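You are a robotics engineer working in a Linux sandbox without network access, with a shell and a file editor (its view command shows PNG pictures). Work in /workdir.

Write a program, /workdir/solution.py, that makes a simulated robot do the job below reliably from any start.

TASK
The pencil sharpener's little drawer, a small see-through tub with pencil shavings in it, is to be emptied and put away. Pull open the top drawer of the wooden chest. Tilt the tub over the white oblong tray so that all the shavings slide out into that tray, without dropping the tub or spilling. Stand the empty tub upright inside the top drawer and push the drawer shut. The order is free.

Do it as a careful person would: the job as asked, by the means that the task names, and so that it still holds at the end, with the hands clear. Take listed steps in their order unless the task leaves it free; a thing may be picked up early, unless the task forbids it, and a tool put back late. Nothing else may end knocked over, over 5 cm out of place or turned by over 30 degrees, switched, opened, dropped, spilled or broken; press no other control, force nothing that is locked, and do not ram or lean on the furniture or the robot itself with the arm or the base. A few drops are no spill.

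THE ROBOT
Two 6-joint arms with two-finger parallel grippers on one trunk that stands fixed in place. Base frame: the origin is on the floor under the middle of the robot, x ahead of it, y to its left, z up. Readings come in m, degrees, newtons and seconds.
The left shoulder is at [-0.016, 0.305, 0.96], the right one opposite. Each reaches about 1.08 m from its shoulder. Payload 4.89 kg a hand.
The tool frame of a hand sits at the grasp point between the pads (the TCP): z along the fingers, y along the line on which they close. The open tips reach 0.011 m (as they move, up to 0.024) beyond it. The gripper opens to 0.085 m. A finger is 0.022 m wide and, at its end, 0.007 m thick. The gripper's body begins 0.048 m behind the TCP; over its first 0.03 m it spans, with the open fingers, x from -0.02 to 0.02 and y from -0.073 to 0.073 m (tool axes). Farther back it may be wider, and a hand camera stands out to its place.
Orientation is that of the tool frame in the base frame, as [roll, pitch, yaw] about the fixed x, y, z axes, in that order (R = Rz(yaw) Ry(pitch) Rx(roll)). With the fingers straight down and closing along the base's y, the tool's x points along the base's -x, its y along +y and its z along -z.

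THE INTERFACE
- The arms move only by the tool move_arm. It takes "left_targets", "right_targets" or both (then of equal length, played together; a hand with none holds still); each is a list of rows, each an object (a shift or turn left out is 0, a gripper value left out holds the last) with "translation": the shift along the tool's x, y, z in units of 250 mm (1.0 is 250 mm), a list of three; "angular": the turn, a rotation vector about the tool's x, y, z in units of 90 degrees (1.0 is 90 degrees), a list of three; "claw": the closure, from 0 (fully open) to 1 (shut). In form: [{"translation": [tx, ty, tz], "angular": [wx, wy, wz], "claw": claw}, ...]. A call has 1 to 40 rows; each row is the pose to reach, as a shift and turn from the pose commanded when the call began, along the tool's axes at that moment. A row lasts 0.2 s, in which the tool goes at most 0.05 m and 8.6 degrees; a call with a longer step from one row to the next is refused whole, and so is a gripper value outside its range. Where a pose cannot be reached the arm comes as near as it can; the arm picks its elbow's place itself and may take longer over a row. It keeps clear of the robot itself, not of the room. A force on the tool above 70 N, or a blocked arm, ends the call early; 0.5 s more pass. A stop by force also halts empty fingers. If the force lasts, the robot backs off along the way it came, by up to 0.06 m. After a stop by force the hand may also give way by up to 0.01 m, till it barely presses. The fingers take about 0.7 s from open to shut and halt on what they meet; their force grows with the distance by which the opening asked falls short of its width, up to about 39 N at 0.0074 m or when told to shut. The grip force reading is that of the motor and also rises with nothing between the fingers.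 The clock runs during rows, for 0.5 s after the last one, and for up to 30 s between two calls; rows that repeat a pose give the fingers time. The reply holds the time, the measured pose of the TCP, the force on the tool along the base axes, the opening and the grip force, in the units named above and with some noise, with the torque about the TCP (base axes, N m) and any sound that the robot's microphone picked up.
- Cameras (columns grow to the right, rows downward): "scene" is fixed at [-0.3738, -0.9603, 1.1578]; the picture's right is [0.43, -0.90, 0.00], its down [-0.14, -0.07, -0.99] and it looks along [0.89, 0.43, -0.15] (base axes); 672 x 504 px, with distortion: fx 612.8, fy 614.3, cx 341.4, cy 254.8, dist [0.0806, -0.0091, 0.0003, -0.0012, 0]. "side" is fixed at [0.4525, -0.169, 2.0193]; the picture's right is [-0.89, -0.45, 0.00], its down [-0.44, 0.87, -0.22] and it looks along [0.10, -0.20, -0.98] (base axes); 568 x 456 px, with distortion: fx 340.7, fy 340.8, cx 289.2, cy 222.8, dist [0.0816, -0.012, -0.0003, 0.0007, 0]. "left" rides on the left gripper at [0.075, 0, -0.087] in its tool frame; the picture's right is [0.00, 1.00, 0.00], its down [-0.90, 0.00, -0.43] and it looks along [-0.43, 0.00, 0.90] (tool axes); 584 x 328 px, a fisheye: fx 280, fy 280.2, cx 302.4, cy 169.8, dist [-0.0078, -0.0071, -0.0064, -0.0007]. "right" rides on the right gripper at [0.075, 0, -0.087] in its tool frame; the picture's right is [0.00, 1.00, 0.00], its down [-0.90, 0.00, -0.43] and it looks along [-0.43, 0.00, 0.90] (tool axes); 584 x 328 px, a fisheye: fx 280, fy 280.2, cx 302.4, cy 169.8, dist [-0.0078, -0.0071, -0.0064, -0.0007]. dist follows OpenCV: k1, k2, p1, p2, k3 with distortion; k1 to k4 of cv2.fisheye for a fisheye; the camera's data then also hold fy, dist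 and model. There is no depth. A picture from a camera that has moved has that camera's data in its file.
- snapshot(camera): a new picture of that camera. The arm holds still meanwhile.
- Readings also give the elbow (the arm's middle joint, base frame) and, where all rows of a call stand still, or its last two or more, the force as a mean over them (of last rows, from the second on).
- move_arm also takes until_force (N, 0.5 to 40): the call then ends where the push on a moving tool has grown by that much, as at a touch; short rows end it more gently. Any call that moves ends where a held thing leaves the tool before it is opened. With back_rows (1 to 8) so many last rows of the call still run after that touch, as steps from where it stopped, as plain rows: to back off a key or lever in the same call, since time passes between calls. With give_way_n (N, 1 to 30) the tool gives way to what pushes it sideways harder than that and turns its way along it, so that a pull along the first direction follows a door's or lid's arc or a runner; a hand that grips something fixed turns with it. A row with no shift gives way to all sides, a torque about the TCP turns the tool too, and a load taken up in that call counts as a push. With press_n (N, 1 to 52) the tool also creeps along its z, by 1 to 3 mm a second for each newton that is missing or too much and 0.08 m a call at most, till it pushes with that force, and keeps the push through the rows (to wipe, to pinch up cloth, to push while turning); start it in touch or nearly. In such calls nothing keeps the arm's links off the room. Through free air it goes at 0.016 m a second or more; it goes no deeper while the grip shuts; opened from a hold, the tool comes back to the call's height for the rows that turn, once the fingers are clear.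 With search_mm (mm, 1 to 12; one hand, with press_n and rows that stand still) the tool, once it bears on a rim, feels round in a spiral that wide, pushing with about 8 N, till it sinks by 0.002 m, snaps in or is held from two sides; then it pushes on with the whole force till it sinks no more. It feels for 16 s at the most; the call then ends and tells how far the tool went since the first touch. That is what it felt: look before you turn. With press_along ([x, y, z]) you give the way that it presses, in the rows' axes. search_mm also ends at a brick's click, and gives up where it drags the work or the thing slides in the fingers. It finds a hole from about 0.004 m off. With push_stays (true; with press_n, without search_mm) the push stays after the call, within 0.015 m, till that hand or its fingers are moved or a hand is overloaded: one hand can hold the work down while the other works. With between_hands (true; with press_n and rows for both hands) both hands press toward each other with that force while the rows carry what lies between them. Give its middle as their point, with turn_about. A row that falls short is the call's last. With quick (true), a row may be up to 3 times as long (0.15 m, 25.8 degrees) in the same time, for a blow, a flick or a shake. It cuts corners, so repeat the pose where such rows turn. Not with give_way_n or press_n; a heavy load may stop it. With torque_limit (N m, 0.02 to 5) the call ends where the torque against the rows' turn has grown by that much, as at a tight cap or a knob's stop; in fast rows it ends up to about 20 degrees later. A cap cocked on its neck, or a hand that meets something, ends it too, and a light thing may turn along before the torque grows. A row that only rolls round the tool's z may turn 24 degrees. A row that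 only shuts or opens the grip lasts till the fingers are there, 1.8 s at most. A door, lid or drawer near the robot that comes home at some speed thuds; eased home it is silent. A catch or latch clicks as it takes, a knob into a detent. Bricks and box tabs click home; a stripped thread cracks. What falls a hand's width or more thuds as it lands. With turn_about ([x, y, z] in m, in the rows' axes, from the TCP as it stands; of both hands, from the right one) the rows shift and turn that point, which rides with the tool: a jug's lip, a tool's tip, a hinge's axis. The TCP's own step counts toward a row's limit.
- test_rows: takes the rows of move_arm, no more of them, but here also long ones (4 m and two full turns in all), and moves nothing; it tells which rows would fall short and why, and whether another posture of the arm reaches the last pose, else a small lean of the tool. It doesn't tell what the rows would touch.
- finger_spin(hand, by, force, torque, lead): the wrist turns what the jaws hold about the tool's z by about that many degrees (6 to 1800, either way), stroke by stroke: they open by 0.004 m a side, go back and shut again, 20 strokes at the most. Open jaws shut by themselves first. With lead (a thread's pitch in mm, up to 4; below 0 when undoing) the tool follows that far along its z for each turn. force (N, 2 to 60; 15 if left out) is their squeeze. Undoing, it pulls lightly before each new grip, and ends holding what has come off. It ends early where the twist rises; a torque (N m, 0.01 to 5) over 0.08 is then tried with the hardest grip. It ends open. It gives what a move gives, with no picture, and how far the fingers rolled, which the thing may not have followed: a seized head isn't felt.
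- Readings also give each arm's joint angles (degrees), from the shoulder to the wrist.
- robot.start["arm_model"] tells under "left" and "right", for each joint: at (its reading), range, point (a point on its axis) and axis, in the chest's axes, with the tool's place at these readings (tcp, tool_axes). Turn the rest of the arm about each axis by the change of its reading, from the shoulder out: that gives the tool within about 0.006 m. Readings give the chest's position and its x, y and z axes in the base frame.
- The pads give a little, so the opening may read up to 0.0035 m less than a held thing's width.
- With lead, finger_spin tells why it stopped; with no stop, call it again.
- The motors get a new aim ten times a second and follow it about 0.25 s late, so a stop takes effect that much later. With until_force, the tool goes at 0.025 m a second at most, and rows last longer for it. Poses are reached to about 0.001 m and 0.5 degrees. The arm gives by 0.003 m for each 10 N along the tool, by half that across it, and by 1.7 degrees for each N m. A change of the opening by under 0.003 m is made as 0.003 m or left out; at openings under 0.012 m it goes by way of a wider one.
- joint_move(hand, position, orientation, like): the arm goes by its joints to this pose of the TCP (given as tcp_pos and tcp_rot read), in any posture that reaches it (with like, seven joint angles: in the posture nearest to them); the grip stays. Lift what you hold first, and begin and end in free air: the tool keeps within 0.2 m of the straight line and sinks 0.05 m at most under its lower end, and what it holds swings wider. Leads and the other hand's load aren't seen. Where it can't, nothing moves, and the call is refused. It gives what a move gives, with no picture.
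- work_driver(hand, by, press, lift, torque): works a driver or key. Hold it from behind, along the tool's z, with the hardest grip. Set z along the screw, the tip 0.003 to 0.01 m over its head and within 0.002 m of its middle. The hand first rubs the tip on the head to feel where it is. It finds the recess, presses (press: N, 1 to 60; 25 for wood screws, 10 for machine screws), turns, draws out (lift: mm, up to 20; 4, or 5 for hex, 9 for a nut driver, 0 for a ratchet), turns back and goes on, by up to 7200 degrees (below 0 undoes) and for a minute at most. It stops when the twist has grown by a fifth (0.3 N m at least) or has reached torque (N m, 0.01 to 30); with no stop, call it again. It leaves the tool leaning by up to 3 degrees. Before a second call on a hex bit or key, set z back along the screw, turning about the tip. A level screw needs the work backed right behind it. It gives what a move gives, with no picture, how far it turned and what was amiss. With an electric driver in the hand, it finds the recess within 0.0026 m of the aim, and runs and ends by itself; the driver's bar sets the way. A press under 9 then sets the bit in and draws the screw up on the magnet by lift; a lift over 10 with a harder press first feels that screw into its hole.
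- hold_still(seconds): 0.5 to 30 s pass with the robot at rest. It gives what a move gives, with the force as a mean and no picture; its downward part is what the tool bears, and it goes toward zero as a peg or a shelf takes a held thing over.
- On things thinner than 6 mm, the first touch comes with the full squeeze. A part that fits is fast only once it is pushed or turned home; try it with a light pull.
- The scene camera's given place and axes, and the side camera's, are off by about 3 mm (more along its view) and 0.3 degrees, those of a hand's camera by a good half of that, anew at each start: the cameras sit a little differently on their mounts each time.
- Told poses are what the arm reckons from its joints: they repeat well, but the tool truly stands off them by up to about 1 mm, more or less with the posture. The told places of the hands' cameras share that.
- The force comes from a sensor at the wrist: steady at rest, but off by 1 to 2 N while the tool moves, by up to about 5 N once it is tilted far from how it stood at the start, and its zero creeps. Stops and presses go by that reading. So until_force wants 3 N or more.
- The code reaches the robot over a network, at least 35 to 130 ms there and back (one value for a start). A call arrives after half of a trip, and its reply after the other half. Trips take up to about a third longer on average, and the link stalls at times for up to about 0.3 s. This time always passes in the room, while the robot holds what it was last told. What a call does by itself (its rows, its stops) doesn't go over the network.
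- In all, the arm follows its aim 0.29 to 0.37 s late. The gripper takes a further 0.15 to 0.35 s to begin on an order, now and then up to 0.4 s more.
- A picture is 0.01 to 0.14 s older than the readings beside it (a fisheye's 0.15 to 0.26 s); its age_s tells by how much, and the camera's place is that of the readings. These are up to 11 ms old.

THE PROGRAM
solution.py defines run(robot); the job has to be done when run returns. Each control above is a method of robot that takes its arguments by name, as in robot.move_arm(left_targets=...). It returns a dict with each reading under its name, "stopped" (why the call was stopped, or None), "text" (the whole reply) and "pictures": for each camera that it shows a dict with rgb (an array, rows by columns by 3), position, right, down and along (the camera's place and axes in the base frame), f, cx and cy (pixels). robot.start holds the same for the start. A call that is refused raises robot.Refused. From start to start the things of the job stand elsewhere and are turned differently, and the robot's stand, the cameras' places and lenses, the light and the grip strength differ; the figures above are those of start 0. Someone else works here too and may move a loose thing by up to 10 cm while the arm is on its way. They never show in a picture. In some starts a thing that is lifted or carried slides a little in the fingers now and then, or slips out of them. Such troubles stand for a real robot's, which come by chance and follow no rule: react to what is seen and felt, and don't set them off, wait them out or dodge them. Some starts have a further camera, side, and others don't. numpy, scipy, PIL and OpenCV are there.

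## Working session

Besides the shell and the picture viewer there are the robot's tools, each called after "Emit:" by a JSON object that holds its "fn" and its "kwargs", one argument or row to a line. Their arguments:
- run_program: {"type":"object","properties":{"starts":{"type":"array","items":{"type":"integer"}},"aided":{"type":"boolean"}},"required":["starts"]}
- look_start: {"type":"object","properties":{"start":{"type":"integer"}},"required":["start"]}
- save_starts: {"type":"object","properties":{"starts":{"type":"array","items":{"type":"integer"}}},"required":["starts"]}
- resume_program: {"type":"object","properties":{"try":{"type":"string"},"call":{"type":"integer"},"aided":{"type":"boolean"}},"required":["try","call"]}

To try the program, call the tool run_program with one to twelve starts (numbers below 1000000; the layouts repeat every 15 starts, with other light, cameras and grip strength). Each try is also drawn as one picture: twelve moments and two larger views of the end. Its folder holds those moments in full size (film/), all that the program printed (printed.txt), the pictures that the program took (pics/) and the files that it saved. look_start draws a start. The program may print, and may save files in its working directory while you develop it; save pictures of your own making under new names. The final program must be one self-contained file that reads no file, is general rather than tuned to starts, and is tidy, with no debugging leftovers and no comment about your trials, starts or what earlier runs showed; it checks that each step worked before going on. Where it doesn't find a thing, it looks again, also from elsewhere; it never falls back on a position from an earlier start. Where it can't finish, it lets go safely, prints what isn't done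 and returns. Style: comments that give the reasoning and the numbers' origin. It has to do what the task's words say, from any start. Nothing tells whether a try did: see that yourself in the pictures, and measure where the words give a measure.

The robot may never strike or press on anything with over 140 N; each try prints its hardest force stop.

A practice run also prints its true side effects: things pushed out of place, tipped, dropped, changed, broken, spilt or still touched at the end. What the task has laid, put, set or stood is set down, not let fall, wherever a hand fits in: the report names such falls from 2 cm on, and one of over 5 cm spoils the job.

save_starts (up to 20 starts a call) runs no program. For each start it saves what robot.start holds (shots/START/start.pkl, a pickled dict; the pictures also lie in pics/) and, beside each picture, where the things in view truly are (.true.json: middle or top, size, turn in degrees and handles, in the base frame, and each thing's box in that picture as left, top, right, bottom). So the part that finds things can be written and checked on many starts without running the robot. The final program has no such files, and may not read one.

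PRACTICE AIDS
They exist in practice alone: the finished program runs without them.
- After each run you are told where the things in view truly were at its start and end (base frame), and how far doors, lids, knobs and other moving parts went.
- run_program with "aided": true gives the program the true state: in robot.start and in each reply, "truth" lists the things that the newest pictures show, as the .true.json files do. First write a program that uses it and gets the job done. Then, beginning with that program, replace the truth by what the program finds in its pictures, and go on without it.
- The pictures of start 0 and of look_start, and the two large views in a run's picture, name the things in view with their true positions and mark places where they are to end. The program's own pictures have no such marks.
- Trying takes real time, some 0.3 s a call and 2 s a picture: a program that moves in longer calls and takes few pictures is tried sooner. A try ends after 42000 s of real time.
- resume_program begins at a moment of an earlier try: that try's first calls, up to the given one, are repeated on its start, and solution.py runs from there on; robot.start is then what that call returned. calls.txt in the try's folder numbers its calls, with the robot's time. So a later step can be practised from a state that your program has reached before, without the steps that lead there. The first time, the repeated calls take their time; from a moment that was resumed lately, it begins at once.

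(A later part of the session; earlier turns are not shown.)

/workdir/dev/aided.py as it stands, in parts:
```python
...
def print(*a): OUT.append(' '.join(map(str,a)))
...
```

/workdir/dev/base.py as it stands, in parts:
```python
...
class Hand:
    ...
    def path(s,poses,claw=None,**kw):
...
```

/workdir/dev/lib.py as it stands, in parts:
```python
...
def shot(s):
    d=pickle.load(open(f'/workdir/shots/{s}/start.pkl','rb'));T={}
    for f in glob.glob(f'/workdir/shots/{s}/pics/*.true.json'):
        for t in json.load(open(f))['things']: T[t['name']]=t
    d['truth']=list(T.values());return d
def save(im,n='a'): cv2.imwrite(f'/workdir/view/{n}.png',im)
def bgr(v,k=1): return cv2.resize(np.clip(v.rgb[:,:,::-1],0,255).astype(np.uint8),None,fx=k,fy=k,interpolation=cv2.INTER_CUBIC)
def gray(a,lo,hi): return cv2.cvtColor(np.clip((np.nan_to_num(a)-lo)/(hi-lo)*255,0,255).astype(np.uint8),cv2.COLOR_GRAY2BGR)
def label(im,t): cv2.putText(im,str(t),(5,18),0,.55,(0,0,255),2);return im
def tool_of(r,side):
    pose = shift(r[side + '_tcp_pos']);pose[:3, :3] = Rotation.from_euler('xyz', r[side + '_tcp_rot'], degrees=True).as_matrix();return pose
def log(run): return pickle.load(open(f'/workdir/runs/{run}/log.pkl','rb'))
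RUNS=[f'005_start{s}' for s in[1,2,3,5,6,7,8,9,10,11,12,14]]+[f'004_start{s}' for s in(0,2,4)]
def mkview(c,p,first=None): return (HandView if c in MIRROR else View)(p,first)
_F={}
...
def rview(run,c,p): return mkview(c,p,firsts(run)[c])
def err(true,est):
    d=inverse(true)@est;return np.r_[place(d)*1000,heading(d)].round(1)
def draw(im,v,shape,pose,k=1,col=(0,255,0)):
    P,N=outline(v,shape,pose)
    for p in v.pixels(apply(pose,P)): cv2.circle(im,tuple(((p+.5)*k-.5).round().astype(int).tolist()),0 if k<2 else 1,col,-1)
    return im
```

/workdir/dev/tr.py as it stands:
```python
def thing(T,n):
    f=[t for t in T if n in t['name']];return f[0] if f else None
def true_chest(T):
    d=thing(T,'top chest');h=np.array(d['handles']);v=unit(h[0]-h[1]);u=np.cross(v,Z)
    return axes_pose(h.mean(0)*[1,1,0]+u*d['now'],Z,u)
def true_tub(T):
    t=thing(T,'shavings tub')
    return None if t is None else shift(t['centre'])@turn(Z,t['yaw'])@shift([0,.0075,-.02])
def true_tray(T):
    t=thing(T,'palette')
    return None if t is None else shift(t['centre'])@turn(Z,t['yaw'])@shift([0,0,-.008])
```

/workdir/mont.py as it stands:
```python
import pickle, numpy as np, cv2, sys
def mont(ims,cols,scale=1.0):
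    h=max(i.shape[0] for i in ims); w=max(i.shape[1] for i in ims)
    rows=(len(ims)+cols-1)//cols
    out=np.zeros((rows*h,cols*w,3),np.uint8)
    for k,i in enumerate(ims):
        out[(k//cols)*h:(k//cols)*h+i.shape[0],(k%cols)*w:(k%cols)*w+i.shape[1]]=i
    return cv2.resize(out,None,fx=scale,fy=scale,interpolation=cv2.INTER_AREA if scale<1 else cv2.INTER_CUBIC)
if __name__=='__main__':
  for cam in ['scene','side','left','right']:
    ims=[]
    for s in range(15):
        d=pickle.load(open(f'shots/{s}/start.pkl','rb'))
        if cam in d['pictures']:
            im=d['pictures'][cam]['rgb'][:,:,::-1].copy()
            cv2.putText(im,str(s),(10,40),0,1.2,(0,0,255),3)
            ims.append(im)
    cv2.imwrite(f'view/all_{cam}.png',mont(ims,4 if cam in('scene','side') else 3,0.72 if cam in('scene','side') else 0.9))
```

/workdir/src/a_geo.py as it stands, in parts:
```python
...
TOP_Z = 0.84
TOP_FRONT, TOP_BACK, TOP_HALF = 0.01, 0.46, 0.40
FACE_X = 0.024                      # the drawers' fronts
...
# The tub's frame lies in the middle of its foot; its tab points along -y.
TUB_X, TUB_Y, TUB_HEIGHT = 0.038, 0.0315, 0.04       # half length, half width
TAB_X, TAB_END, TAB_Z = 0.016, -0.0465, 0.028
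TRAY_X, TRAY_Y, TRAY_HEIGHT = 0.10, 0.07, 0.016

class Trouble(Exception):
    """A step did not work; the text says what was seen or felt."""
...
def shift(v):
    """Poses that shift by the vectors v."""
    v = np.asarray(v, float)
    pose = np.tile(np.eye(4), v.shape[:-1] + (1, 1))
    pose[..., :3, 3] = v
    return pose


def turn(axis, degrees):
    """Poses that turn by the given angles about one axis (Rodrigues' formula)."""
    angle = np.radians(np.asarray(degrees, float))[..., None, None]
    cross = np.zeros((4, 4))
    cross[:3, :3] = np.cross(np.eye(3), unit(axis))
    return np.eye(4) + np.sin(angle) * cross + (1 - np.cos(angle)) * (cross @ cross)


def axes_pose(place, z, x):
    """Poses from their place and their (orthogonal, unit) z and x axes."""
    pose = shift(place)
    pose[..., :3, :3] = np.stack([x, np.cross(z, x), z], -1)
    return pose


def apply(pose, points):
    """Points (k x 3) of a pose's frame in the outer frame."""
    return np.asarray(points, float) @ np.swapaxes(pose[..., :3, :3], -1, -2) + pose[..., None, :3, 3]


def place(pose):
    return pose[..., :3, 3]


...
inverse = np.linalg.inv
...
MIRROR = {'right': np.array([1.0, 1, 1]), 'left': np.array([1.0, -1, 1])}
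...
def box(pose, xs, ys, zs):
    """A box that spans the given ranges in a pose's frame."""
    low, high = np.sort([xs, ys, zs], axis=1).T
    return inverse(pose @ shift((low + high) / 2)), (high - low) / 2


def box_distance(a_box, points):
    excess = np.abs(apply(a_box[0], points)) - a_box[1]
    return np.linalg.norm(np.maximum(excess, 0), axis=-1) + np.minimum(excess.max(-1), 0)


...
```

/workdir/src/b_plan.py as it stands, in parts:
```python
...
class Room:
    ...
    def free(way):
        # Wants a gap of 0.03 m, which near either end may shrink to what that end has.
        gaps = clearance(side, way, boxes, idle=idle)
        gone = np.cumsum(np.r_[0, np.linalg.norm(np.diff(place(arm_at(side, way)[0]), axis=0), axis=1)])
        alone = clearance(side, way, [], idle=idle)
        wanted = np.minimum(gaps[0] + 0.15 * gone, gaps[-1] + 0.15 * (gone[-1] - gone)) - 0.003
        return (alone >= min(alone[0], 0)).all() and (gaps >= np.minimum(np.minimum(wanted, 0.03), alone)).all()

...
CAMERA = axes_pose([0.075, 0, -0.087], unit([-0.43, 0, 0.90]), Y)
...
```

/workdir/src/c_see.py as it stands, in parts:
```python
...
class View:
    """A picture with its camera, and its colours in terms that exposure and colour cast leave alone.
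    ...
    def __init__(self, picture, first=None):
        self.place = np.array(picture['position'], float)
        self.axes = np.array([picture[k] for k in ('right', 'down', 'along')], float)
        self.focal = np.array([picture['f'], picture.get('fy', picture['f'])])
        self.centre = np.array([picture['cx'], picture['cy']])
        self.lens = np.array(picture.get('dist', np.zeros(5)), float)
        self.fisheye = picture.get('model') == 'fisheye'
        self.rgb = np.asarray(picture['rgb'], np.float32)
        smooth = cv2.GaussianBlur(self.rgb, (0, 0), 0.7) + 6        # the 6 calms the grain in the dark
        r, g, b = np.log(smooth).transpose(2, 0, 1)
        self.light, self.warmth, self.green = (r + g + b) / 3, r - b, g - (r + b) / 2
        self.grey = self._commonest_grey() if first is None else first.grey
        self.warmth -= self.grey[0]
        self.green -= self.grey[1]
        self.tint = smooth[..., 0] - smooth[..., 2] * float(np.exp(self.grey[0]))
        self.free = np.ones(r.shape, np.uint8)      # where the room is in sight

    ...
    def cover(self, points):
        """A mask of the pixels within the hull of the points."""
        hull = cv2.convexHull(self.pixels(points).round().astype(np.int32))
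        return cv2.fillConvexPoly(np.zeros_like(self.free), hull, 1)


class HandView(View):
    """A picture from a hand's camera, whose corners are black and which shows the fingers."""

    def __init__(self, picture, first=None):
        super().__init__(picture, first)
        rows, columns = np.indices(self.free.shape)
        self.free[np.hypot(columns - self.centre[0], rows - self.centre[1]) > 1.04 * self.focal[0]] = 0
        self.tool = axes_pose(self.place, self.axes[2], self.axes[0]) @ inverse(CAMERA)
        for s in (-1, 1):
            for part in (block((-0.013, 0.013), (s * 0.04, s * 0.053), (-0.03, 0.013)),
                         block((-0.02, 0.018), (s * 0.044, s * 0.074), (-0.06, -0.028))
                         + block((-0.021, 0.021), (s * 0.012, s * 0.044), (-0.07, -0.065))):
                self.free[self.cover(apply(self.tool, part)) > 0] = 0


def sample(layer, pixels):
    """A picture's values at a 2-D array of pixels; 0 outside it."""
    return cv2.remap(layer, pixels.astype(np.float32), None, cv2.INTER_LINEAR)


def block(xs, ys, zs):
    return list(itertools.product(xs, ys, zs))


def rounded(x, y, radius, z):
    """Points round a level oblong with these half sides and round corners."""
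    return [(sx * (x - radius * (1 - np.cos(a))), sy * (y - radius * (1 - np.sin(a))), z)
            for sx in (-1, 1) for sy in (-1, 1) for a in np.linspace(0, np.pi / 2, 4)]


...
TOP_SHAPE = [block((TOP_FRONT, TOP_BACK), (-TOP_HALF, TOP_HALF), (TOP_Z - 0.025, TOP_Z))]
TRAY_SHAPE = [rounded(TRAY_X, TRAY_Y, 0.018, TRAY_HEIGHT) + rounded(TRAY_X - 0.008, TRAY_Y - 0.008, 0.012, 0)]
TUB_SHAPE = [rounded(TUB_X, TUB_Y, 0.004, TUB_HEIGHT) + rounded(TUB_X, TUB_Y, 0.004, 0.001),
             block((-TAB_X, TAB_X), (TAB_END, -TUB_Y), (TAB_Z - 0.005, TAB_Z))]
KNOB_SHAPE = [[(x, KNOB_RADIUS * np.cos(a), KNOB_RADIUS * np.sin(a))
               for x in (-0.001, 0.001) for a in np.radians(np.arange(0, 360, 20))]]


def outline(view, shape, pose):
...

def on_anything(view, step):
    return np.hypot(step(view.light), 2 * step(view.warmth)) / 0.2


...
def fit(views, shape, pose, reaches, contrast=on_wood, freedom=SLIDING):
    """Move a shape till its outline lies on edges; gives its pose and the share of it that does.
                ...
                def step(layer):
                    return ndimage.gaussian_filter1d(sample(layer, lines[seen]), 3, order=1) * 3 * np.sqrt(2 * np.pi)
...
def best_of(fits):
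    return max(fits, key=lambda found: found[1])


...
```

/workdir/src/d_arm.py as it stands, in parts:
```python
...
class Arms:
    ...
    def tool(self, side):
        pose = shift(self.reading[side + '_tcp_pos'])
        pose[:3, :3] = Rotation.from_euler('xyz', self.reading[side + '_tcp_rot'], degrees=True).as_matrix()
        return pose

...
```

```bash
cd /workdir && python3 - <<'E'
s=open('/workdir/src/c_see.py').read()
s=s.replace("self.tint = smooth[..., 0] - smooth[..., 2] * float(np.exp(self.grey[0]))","""cast = float(np.exp(self.grey[0] / 2))
        self.tint = smooth[..., 0] / cast - smooth[..., 2] * cast""")
s+='''CELL = 0.003        # the side of a map's cell


def level_map(frame, xs, ys, z):
    """The points of a map's cells over a level oblong."""
    x, y = np.meshgrid(np.arange(*xs, CELL), np.arange(*ys, CELL), indexing='ij')
    return apply(frame, np.stack([x, y, 0 * x + z], -1))


def disc(radius):
    size = 2 * round(radius / CELL) + 1
    return cv2.getStructuringElement(cv2.MORPH_ELLIPSE, (size, size))


def patches(mask, radius):
    """The mask's connected parts into which a disc of that radius fits, the largest first."""
    labels, count = ndimage.label(cv2.morphologyEx(mask.astype(np.uint8), cv2.MORPH_OPEN, disc(radius), borderValue=0))
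    return sorted((labels == k + 1 for k in range(count)), key=lambda patch: -patch.sum())


def box_round(points, margin, zs):
    (x, y), sides, angle = cv2.minAreaRect(points[:, :2].astype(np.float32))
    return box(shift([x, y, 0]) @ turn(Z, angle), *[(-s / 2 - margin, s / 2 + margin) for s in sides], zs)


class TopMap:
    """What the hand's pictures show on the chest's top."""

    def __init__(self, views, chest):
        self.views = views
        self.points = level_map(chest, (TOP_FRONT + 0.006, TOP_BACK - 0.005), (0.006 - TOP_HALF, TOP_HALF - 0.005), TOP_Z)
        self.pixels = [view.pixels(self.points) for view in views]
        self.seen, self.bare, self.light = [], [], []
        for view, pixels in zip(views, self.pixels):
            seen = sample(view.free, pixels) > 0
            light, warmth, tint = (cv2.blur(sample(a, pixels), (3, 3)) for a in (view.light, view.warmth, view.tint))
            oak = seen & (warmth > 0.28)
            if oak.sum() < 100:
                raise Trouble("the chest's top is not where it was expected")
            light -= np.median(light[oak])
            # In shade oak keeps its warmth, under glare its tint. The tub halves both.
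            colour = np.maximum(warmth / np.median(warmth[oak]), tint / np.median(tint[oak]))
            self.seen.append(seen)
            self.bare.append(seen & (colour > 0.72) & (light > -0.7))
            self.light.append(np.where(seen, light, -np.inf))
        self.taken = np.any(self.seen, 0) & ~np.any(self.bare, 0)
        self.light = np.max(self.light, 0)

    def behind(self, shape, pose):
        """The cells that a thing hides in any of the pictures, and 0.01 m round them."""
        corners = apply(pose, np.vstack(shape))
        hidden = np.max([sample(view.cover(corners), pixels) for view, pixels in zip(self.views, self.pixels)], 0)
        return cv2.dilate(hidden, disc(0.01)) > 0

    def unseen(self):
        """The middle of the largest part that no picture shows, if a tub would fit there."""
        parts = patches(~np.any(self.seen, 0), 0.025)
        return self.points[parts[0]].mean(0) if parts else None

    def _search(self, shape, mask, radius, headings):
        # Tries the three places where the mask best fills a disc of the thing's size.
        filled = cv2.filter2D(mask.astype(np.float32), -1, disc(radius) / disc(radius).sum(),
                              borderType=cv2.BORDER_CONSTANT)
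        found = [(None, 0.0)]
        for _ in range(3):
            if filled.max() < 0.3 or best_of(found)[1] > 0.6:
                break
            spot = self.points[np.unravel_index(filled.argmax(), filled.shape)]
            filled[np.linalg.norm(self.points - spot, axis=-1) < 1.5 * radius] = 0
            found += [fit(self.views, shape, shift(spot) @ turn(Z, h), (0.025, 0.012, 0.004)) for h in headings]
        return best_of(found)

    def tray(self):
        return self._search(TRAY_SHAPE, self.taken & (self.light > -0.1), 0.095, range(0, 180, 30))

    def tub(self, tray):
        mask = self.taken & (self.light > -0.6) & ~self.behind(TRAY_SHAPE, tray)
        return self._search(TUB_SHAPE, mask, 0.04, range(0, 360, 30))

    def clutter(self, tray, tub):
        """Boxes round all else: as high as the letter tray, whose walls flare out a little."""
        mask = self.taken & ~self.behind(TRAY_SHAPE, tray) & ~self.behind(TUB_SHAPE, tub)
        return [box_round(self.points[patch], 0.008, (TOP_Z, TOP_Z + 0.07)) for patch in patches(mask, 0.015)]


'''
open('/workdir/src/c_see.py','w').write(s)
E
cat > dev/t_top.py <<'E'
import sys;sys.path.insert(0,'/workdir/dev')
from lib import *
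ims=[];rng=np.random.default_rng(0)
for run in RUNS:
    L=[(rview(run,c,p),r) for t,c,p,r in log(run) if t=='over'];V=[l[0] for l in L];T=sum([l[1]['truth'] for l in L],[])+shot(int(run[9:]))['truth']
    C=true_chest(shot(int(run[9:]))['truth']);t0=time.time()
    c,q=fit(V,TOP_SHAPE,C@shift([*rng.uniform(-.025,.025,2),0])@turn(Z,rng.uniform(-2,2)),(.05,.02,.006),of_wood)
    M=TopMap(V,c);tray,q2=M.tray();tub,q3=M.tub(tray);cl=M.clutter(tray,tub)
    alt=[fit(V,TUB_SHAPE,tub@turn(Z,a),(.012,.004))[1] for a in(90,180,270)]
    print(run[9:],err(C,c),round(q,2),'tray',err(true_tray(T),tray),round(q2,2),'tub',err(true_tub(T),tub),round(q3,2),np.round(alt,2),len(cl),M.unseen() is None,f'{time.time()-t0:.1f}s')
    im=np.zeros(M.taken.shape+(3,),np.uint8);im[np.any(M.seen,0)]=(80,130,170);im[M.taken]=gray(M.light,-1.2,.6)[M.taken]
    for b in cl: im[abs(box_distance((b[0],b[1]),M.points+.03*Z))<.002]=(0,0,255)
    t=thing(T,'paper')
    if t: im[abs(box_distance(box(shift(t['centre'])@turn(Z,t['yaw']),*[(-a/2,a/2) for a in t['size']]),M.points+.03*Z))<.002]=(0,255,0)
    ims.append(label(cv2.resize(im[::-1,::-1],None,fx=1.3,fy=1.3),run[9:]))
save(mont(ims,5,1))
E
python3 dev/t_top.py
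```

```text
1 [ 2.4  0.1  0.  -0.2] 0.51 tray [-1.3  0.2  0.  -0.1] 0.72 tub [-1.8 -1.1  0.   0.2] 0.49 [0.32 0.35 0.34] 1 False 0.5s
2 [6.2 0.2 0.  0. ] 0.48 tray [-0.1 -3.7  0.   0.1] 0.79 tub [ 4.7  0.2  0.  -0.5] 0.55 [0.38 0.46 0.34] 1 True 0.5s
3 [ 3.9  0.2  0.  -0.3] 0.5 tray [   1.2    1.4    0.  -180. ] 0.75 tub [ 0.2 -0.8  0.  -0.4] 0.53 [0.35 0.44 0.33] 1 False 0.6s
5 [ 2.7 -0.   0.  -0.1] 0.49 tray [ 0.2  0.2  0.  -0.3] 0.84 tub [ 0.4 -0.1  0.  -0.2] 0.44 [0.34 0.33 0.28] 1 False 0.5s
6 [ 2.3 -3.1  0.   0.1] 0.51 tray [   1.4    0.5    0.  -179.7] 0.78 tub [0.8 0.1 0.  0.2] 0.52 [0.29 0.4  0.28] 1 False 0.6s
7 [ 3.3  0.1  0.  -0.2] 0.46 tray [-0.4 -0.6  0.   0.3] 0.69 tub [-0.4 -2.2  0.   1.4] 0.39 [0.26 0.37 0.29] 1 False 1.0s
8 [ 1.  -0.9  0.   0.3] 0.42 tray [  -2.5   -0.3    0.  -179.6] 0.75 tub [ 1.3 -1.9  0.  -0.7] 0.49 [0.3  0.32 0.24] 1 True 0.5s
9 [ 2.1 -3.3  0.  -0.2] 0.4 tray [-2.8 -0.6  0.  -0.6] 0.76 tub [-1.7 -3.   0.  -0.3] 0.52 [0.3  0.44 0.33] 1 False 0.7s
10 [ 0.   4.5  0.  -0.3] 0.46 tray [   3.1    0.8    0.  -179.7] 0.82 tub [-2.5  0.1  0.   0.2] 0.57 [0.36 0.48 0.39] 1 True 0.6s
11 [-0.4 -2.6  0.   0.6] 0.36 tray [ 0.6 -0.2  0.   0.1] 0.77 tub [-0.9 -1.1  0.   1. ] 0.46 [0.27 0.31 0.33] 1 True 0.5s
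12 [3.1 5.3 0.  0. ] 0.44 tray [ 4.1 -1.3  0.   0.5] 0.79 tub [ 4.1  0.9  0.  -0.3] 0.53 [0.34 0.4  0.35] 2 False 1.0s
14 [ 5.6 -2.1  0.  -0.1] 0.39 tray [-1.1  1.8  0.  -0.3] 0.78 tub [-1.9  1.3  0.   0.5] 0.39 [0.28 0.27 0.27] 1 False 0.6s
0 [ 4.4 -0.9  0.   0.1] 0.37 tray [ -0.7   0.7   0.  180. ] 0.82 tub [-1.3 -0.2  0.  -1.1] 0.47 [0.31 0.4  0.27] 1 False 0.7s
2 [ 6.7 -0.2  0.  -0. ] 0.49 tray [-0.5 -3.9  0.  -0. ] 0.79 tub [ 4.7 -0.4  0.  -0.5] 0.55 [0.38 0.45 0.34] 1 True 0.6s
4 [ 3.9  3.2  0.  -0.3] 0.5 tray [3.2 1.5 0.  0.2] 0.75 tub [-1.4 -4.5  0.  -0.5] 0.54 [0.31 0.42 0.3 ] 1 False 0.5s/workdir/dev/lib.py:14: RuntimeWarning: overflow encountered in multiply
  def gray(a,lo,hi): return cv2.cvtColor(np.clip((np.nan_to_num(a)-lo)/(hi-lo)*255,0,255).astype(np.uint8),cv2.COLOR_GRAY2BGR)
```

View /workdir/view/a.png

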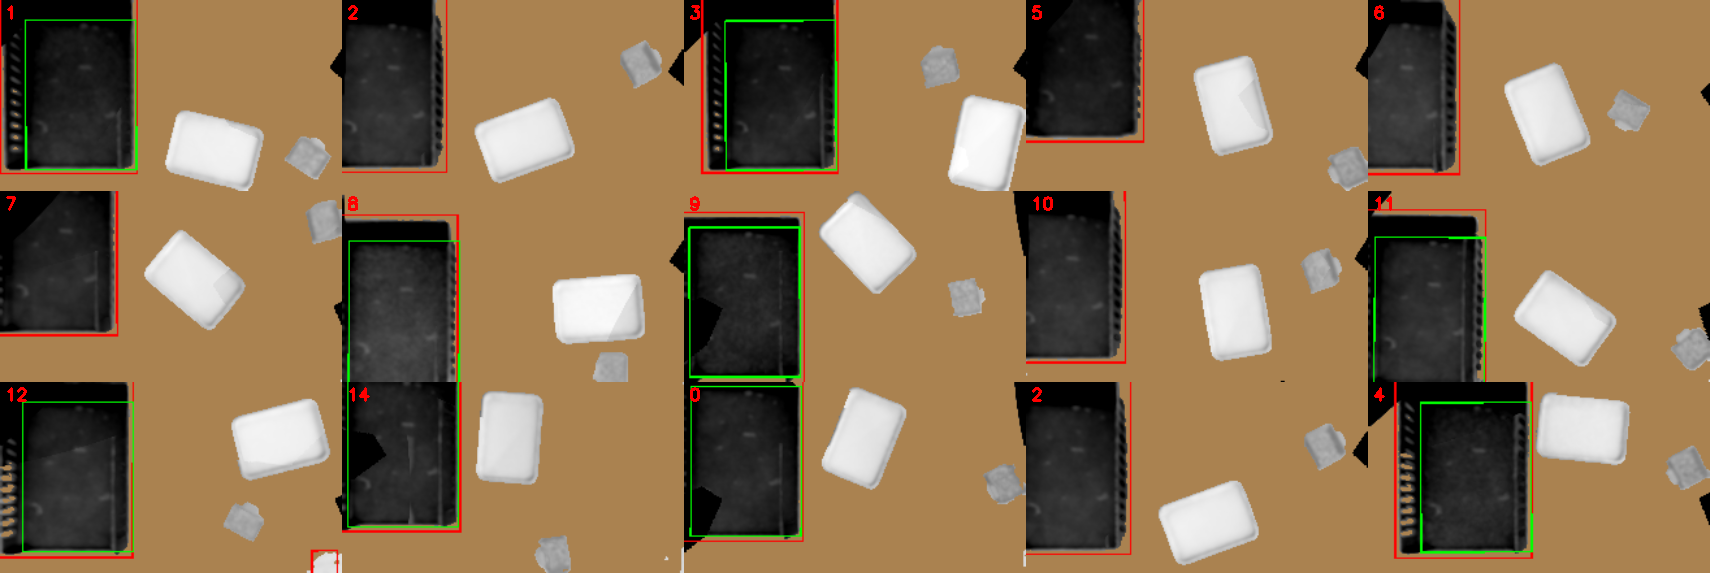

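```bash
cd /workdir && cat > dev/t.py <<'E'
import sys;sys.path.insert(0,'/workdir/dev')
from lib import *
D=[];O=[];K=[]
for run in RUNS:
    L=log(run)
    for t,c,p,r in L:
        if t=='pre' and c in MIRROR: D.append(([rview(run,c,p)],true_tub(r['truth'])))
    V=[rview(run,c,p) for t,c,p,r in L if t=='over'];C=true_chest(shot(int(run[9:]))['truth'])
    O.append((V,C));K.append(([rview(run,c,p) for t,c,p,r in L if t=='hpile'] or V,true_tray(shot(int(run[9:]))['truth'])))
def opt(mk,p,data,con,steps):
    def sc(p):
        F=[fit(V,mk(*p),T,(.008,.003,.003),con) for V,T in data];return np.mean([f[1] for f in F]),np.array([err(d[1],f[0]) for f,d in zip(F,data)])
    b=sc(p)[0];print(b)
    for st in steps:
        for k in range(len(p)):
            for s in(-st,st):
                q=p.copy();q[k]+=s;v=sc(q)[0]
                if v>b: b,p=v,q;break
    E=sc(p)[1];print(b,p*1000,E.mean(0),E.std(0))
opt(lambda x,y,r,bx,by,tx,te,t0,t1:[rounded(x,y,r,.04)+rounded(bx,by,r,0),block((-tx,tx),(te,-y),(t0,t1))],np.array([.038,.0315,.004,.038,.0315,.016,-.0465,.023,.028]),D,on_wood,(.001,.001,.0005,.0003))
opt(lambda f,b,h:[block((f,b),(-h,h),(.815,.84))],np.array([.01,.46,.4]),O,of_wood,(.002,.002,.001))
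opt(lambda x,y,r,i:[rounded(x,y,r,.016)+rounded(x-i,y-i,r-i,0)],np.array([.1,.07,.018,.008]),K,on_wood,(.002,.001,.0005))
E
time python3 dev/t.py
```

```text
0.46065950116860244
0.5381668893911956 [ 37.5  30.8   3.8  37.2  30.8  15.5 -45.   23.5  27. ] [ 0.15  -1.407  0.    -0.029] [1.582 0.869 0.    0.208]
0.4529352282233221
0.4719771492201838 [ 11. 458. 397.] [ 3.26   2.153  0.    -0.027] [1.757 1.781 0.    0.144]
0.6730847186776144
0.6932320455247921 [99.  69.5 18.5  8. ] [-0.153 -0.507  0.     0.067] [1.584 1.537 0.    0.209]
real	0m27.801s
user	0m28.396s
sys	0m3.554s
```

```bash
cd /workdir && python3 - <<'E'
s=open('/workdir/src/a_geo.py').read()
s=s.replace("TOP_FRONT, TOP_BACK, TOP_HALF = 0.01, 0.46, 0.40","TOP_FRONT, TOP_BACK, TOP_HALF = 0.014, 0.461, 0.398")
s=s.replace("TUB_X, TUB_Y, TUB_HEIGHT = 0.038, 0.0315, 0.04 ","TUB_X, TUB_Y, TUB_HEIGHT = 0.0375, 0.031, 0.04 ")
s=s.replace("TAB_X, TAB_END, TAB_Z = 0.016, -0.0465, 0.028","TAB_X, TAB_END, TAB_Z = 0.0155, -0.0455, 0.028")
s=s.replace("TRAY_X, TRAY_Y, TRAY_HEIGHT = 0.10, 0.07, 0.016","TRAY_X, TRAY_Y, TRAY_HEIGHT = 0.0995, 0.0695, 0.016")
open('/workdir/src/a_geo.py','w').write(s)
s=open('/workdir/src/c_see.py').read()
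old=s[s.index("class HandView"):s.index("def sample(")]
new='''class HandView(View):
    """A picture from a hand's camera, whose corners are black and which shows the fingers."""

    def __init__(self, picture, tool, width, first=None):
        super().__init__(picture, first)
        if width > 0.084:
            # The camera sits up to 3 mm off its told place, nearly all the play that the tub has
            # between the jaws. The open fingers, whose place is known, show by how much.
            seen, share = fit([self], FINGER_SHAPE, tool, (0.006, 0.002), of_black, ((Y, CAMERA[:3, 1]), ()))
            if share > 0.3:
                self.place += place(tool) - place(seen)
        rows, columns = np.indices(self.free.shape)
        self.free[np.hypot(columns - self.centre[0], rows - self.centre[1]) > 1.04 * self.focal[0]] = 0
        for s in (-1, 1):
            for part in (block((-0.013, 0.013), (s * 0.04, s * 0.053), (-0.03, 0.013)),
                         block((-0.02, 0.018), (s * 0.044, s * 0.074), (-0.06, -0.028))
                         + block((-0.021, 0.021), (s * 0.012, s * 0.044), (-0.07, -0.065))):
                self.free[self.cover(apply(tool, part)) > 0] = 0


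'''
s=s.replace(old,new)
s=s.replace('''               for x in (-0.001, 0.001) for a in np.radians(np.arange(0, 360, 20))]]
''','''               for x in (-0.001, 0.001) for a in np.radians(np.arange(0, 360, 20))]]
FINGER_SHAPE = [block((-0.011, 0.011), (s * 0.0425, s * 0.0495), (-0.026, 0.011)) for s in (-1, 1)]
''')
s=s.replace('''def on_anything(''','''def of_black(view, step):
    return np.maximum(step(view.light), 0) / 0.8


def on_anything(''')
s=s.replace("mask = self.taken & ~self.behind(TRAY_SHAPE, tray) & ~self.behind(TUB_SHAPE, tub)","mask = self.taken & (self.light < 0.15)      # what is brighter than that is glare\n        mask &= ~self.behind(TRAY_SHAPE, tray) & ~self.behind(TUB_SHAPE, tub)")
open('/workdir/src/c_see.py','w').write(s)
s=open('/workdir/dev/lib.py').read()
old=s[s.index("def mkview"):s.index("def err(")]
new='''def mkview(c,p,first=None,r=None):
    if c not in MIRROR: return View(p,first)
    if r is None: return HandView(p,axes_pose(p['position'],np.array(p['along']),np.array(p['right']))@inverse(CAMERA),0,first)
    return HandView(p,tool_of(r,c),r[c+'_width'],first)
_F={}
def firsts(run):
    s=int(run.split('start')[1])
    if s not in _F:
        if s<80: _F[s]={c:mkview(c,p) for c,p in shot(s)['pictures'].items()}
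        else: _F[s]={f.split('_')[-1][:-4]:mkview(f.split('_')[-1][:-4],loadpic(f)) for f in glob.glob(f'/workdir/runs/*_start{s}/pics/000_*.png')}
    return _F[s]
def loadpic(f):
    p=json.load(open(f[:-4]+'.json'));p['rgb']=cv2.imread(f)[:,:,::-1];return p
def rview(run,c,p,r=None): return mkview(c,p,firsts(run)[c],r)
'''
s=s.replace(old,new)
open('/workdir/dev/lib.py','w').write(s)
E
cat > dev/t.py <<'E'
import sys;sys.path.insert(0,'/workdir/dev')
from lib import *
ims=[];E=[];rng=np.random.default_rng(0)
for run in RUNS:
    L=log(run);o=[]
    for t,c,p,r in L:
        if t=='pre' and c in MIRROR:
            T=true_tub(r['truth']);tool=tool_of(r,c);v0=rview(run,c,p);v=rview(run,c,p,r)
            f,qf=fit([View(p,v)],FINGER_SHAPE,tool,(.006,.002),of_black,((Y,CAMERA[:3,1]),()))
            S=T@shift([*rng.uniform(-.008,.008,2),0])@turn(Z,rng.uniform(-5,5))
            a,qa=fit([v0],TUB_SHAPE,S,(.015,.005,.002));b,qb=fit([v],TUB_SHAPE,S,(.015,.005,.002))
            alt=[fit([v],TUB_SHAPE,b@turn(Z,k),(.015,.005,.002))[1] for k in(90,180,270)]
            ax=np.array([tool[:3,1],np.cross(tool[:3,1],Z)])
            E.append(np.r_[ax@(place(a)-place(T)),ax@(place(b)-place(T))]*1000)
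            print(run[9:],err(tool,f),round(qf,2),E[-1].round(1),err(T,b),round(qb,2),np.round(alt,2))
            im=bgr(v,2);draw(im,View(p,v),FINGER_SHAPE,f,2,(0,0,255));draw(im,v,TUB_SHAPE,b,2);ims.append(im[150:620,280:940])
print(np.mean(E,0),np.std(E,0))
save(mont(ims[:9],3,.9))
E
python3 dev/t.py
```

```text
1 [0.8 1.1 0.4 0. ] 0.25 [1.1 0.4 1.1 0.4] [-1.1  0.4  0.  -0.1] 0.54 [0.19 0.43 0.2 ]
2 [3.4 0.3 1.6 0. ] 0.24 [ 1.7 -3.   1.7 -3. ] [ 3.  -1.7  0.  -0.1] 0.56 [0.25 0.42 0.27]
3 [1.2 0.3 0.6 0. ] 0.25 [ 1.7 -0.6  1.7 -0.6] [-1.7 -0.7  0.  -0.3] 0.48 [0.3  0.37 0.29]
5 [-7.   1.8 -3.3 -0. ] 0.24 [1.6 1.6 1.6 1.6] [ 1.7 -1.5  0.  -0.1] 0.37 [0.2 0.3 0.2]
6 [0.8 0.8 0.4 0. ] 0.27 [1.1 1.2 1.1 1.2] [ 1.1 -1.1  0.   0. ] 0.57 [0.25 0.45 0.23]
7 [0.7 0.  0.3 0. ] 0.21 [0.7 0.2 0.7 0.2] [-0.2 -0.7  0.   0.1] 0.58 [0.27 0.42 0.32]
8 [ 1.8 -1.   0.9  0. ] 0.23 [-1.2 -0.9 -1.2 -0.9] [ 1.2 -0.9  0.   0.2] 0.43 [0.27 0.32 0.23]
9 [-1.2  1.8 -0.6  0. ] 0.3 [1.  3.3 1.  3.3] [ 1.  -3.3  0.   0.1] 0.56 [0.23 0.44 0.23]
10 [-1.6 -0.5 -0.8  0. ] 0.33 [0.3 3.2 0.9 1.4] [-1.4 -0.9  0.   0. ] 0.63 [0.25 0.48 0.31]
11 [2.1 0.9 1.  0. ] 0.21 [ 0.4 -1.1  0.4 -1.1] [-0.4 -1.1  0.   0.2] 0.55 [0.21 0.46 0.26]
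12 [ 3.8 -1.3  1.8 -0. ] 0.25 [-2.  -1.3 -2.  -1.3] [ 2.  -1.3  0.  -0.3] 0.52 [0.19 0.4  0.21]
14 [ 2.5  1.6  1.2 -0. ] 0.27 [ 0.8 -1.4  0.8 -1.4] [-0.8 -1.4  0.   0.1] 0.53 [0.26 0.44 0.23]
0 [ 2.5 -0.8  1.2  0. ] 0.27 [-1.  -0.9 -1.  -0.9] [ 1.  -0.9  0.   0.1] 0.58 [0.31 0.46 0.19]
4 [ 2.5 -1.4  1.2 -0. ] 0.21 [-3.  -1.1 -3.  -1.1] [-1.1 -2.9  0.  -0. ] 0.57 [0.28 0.43 0.25]
[ 0.245 -0.054  0.285 -0.179] [1.394 1.741 1.403 1.558]
```

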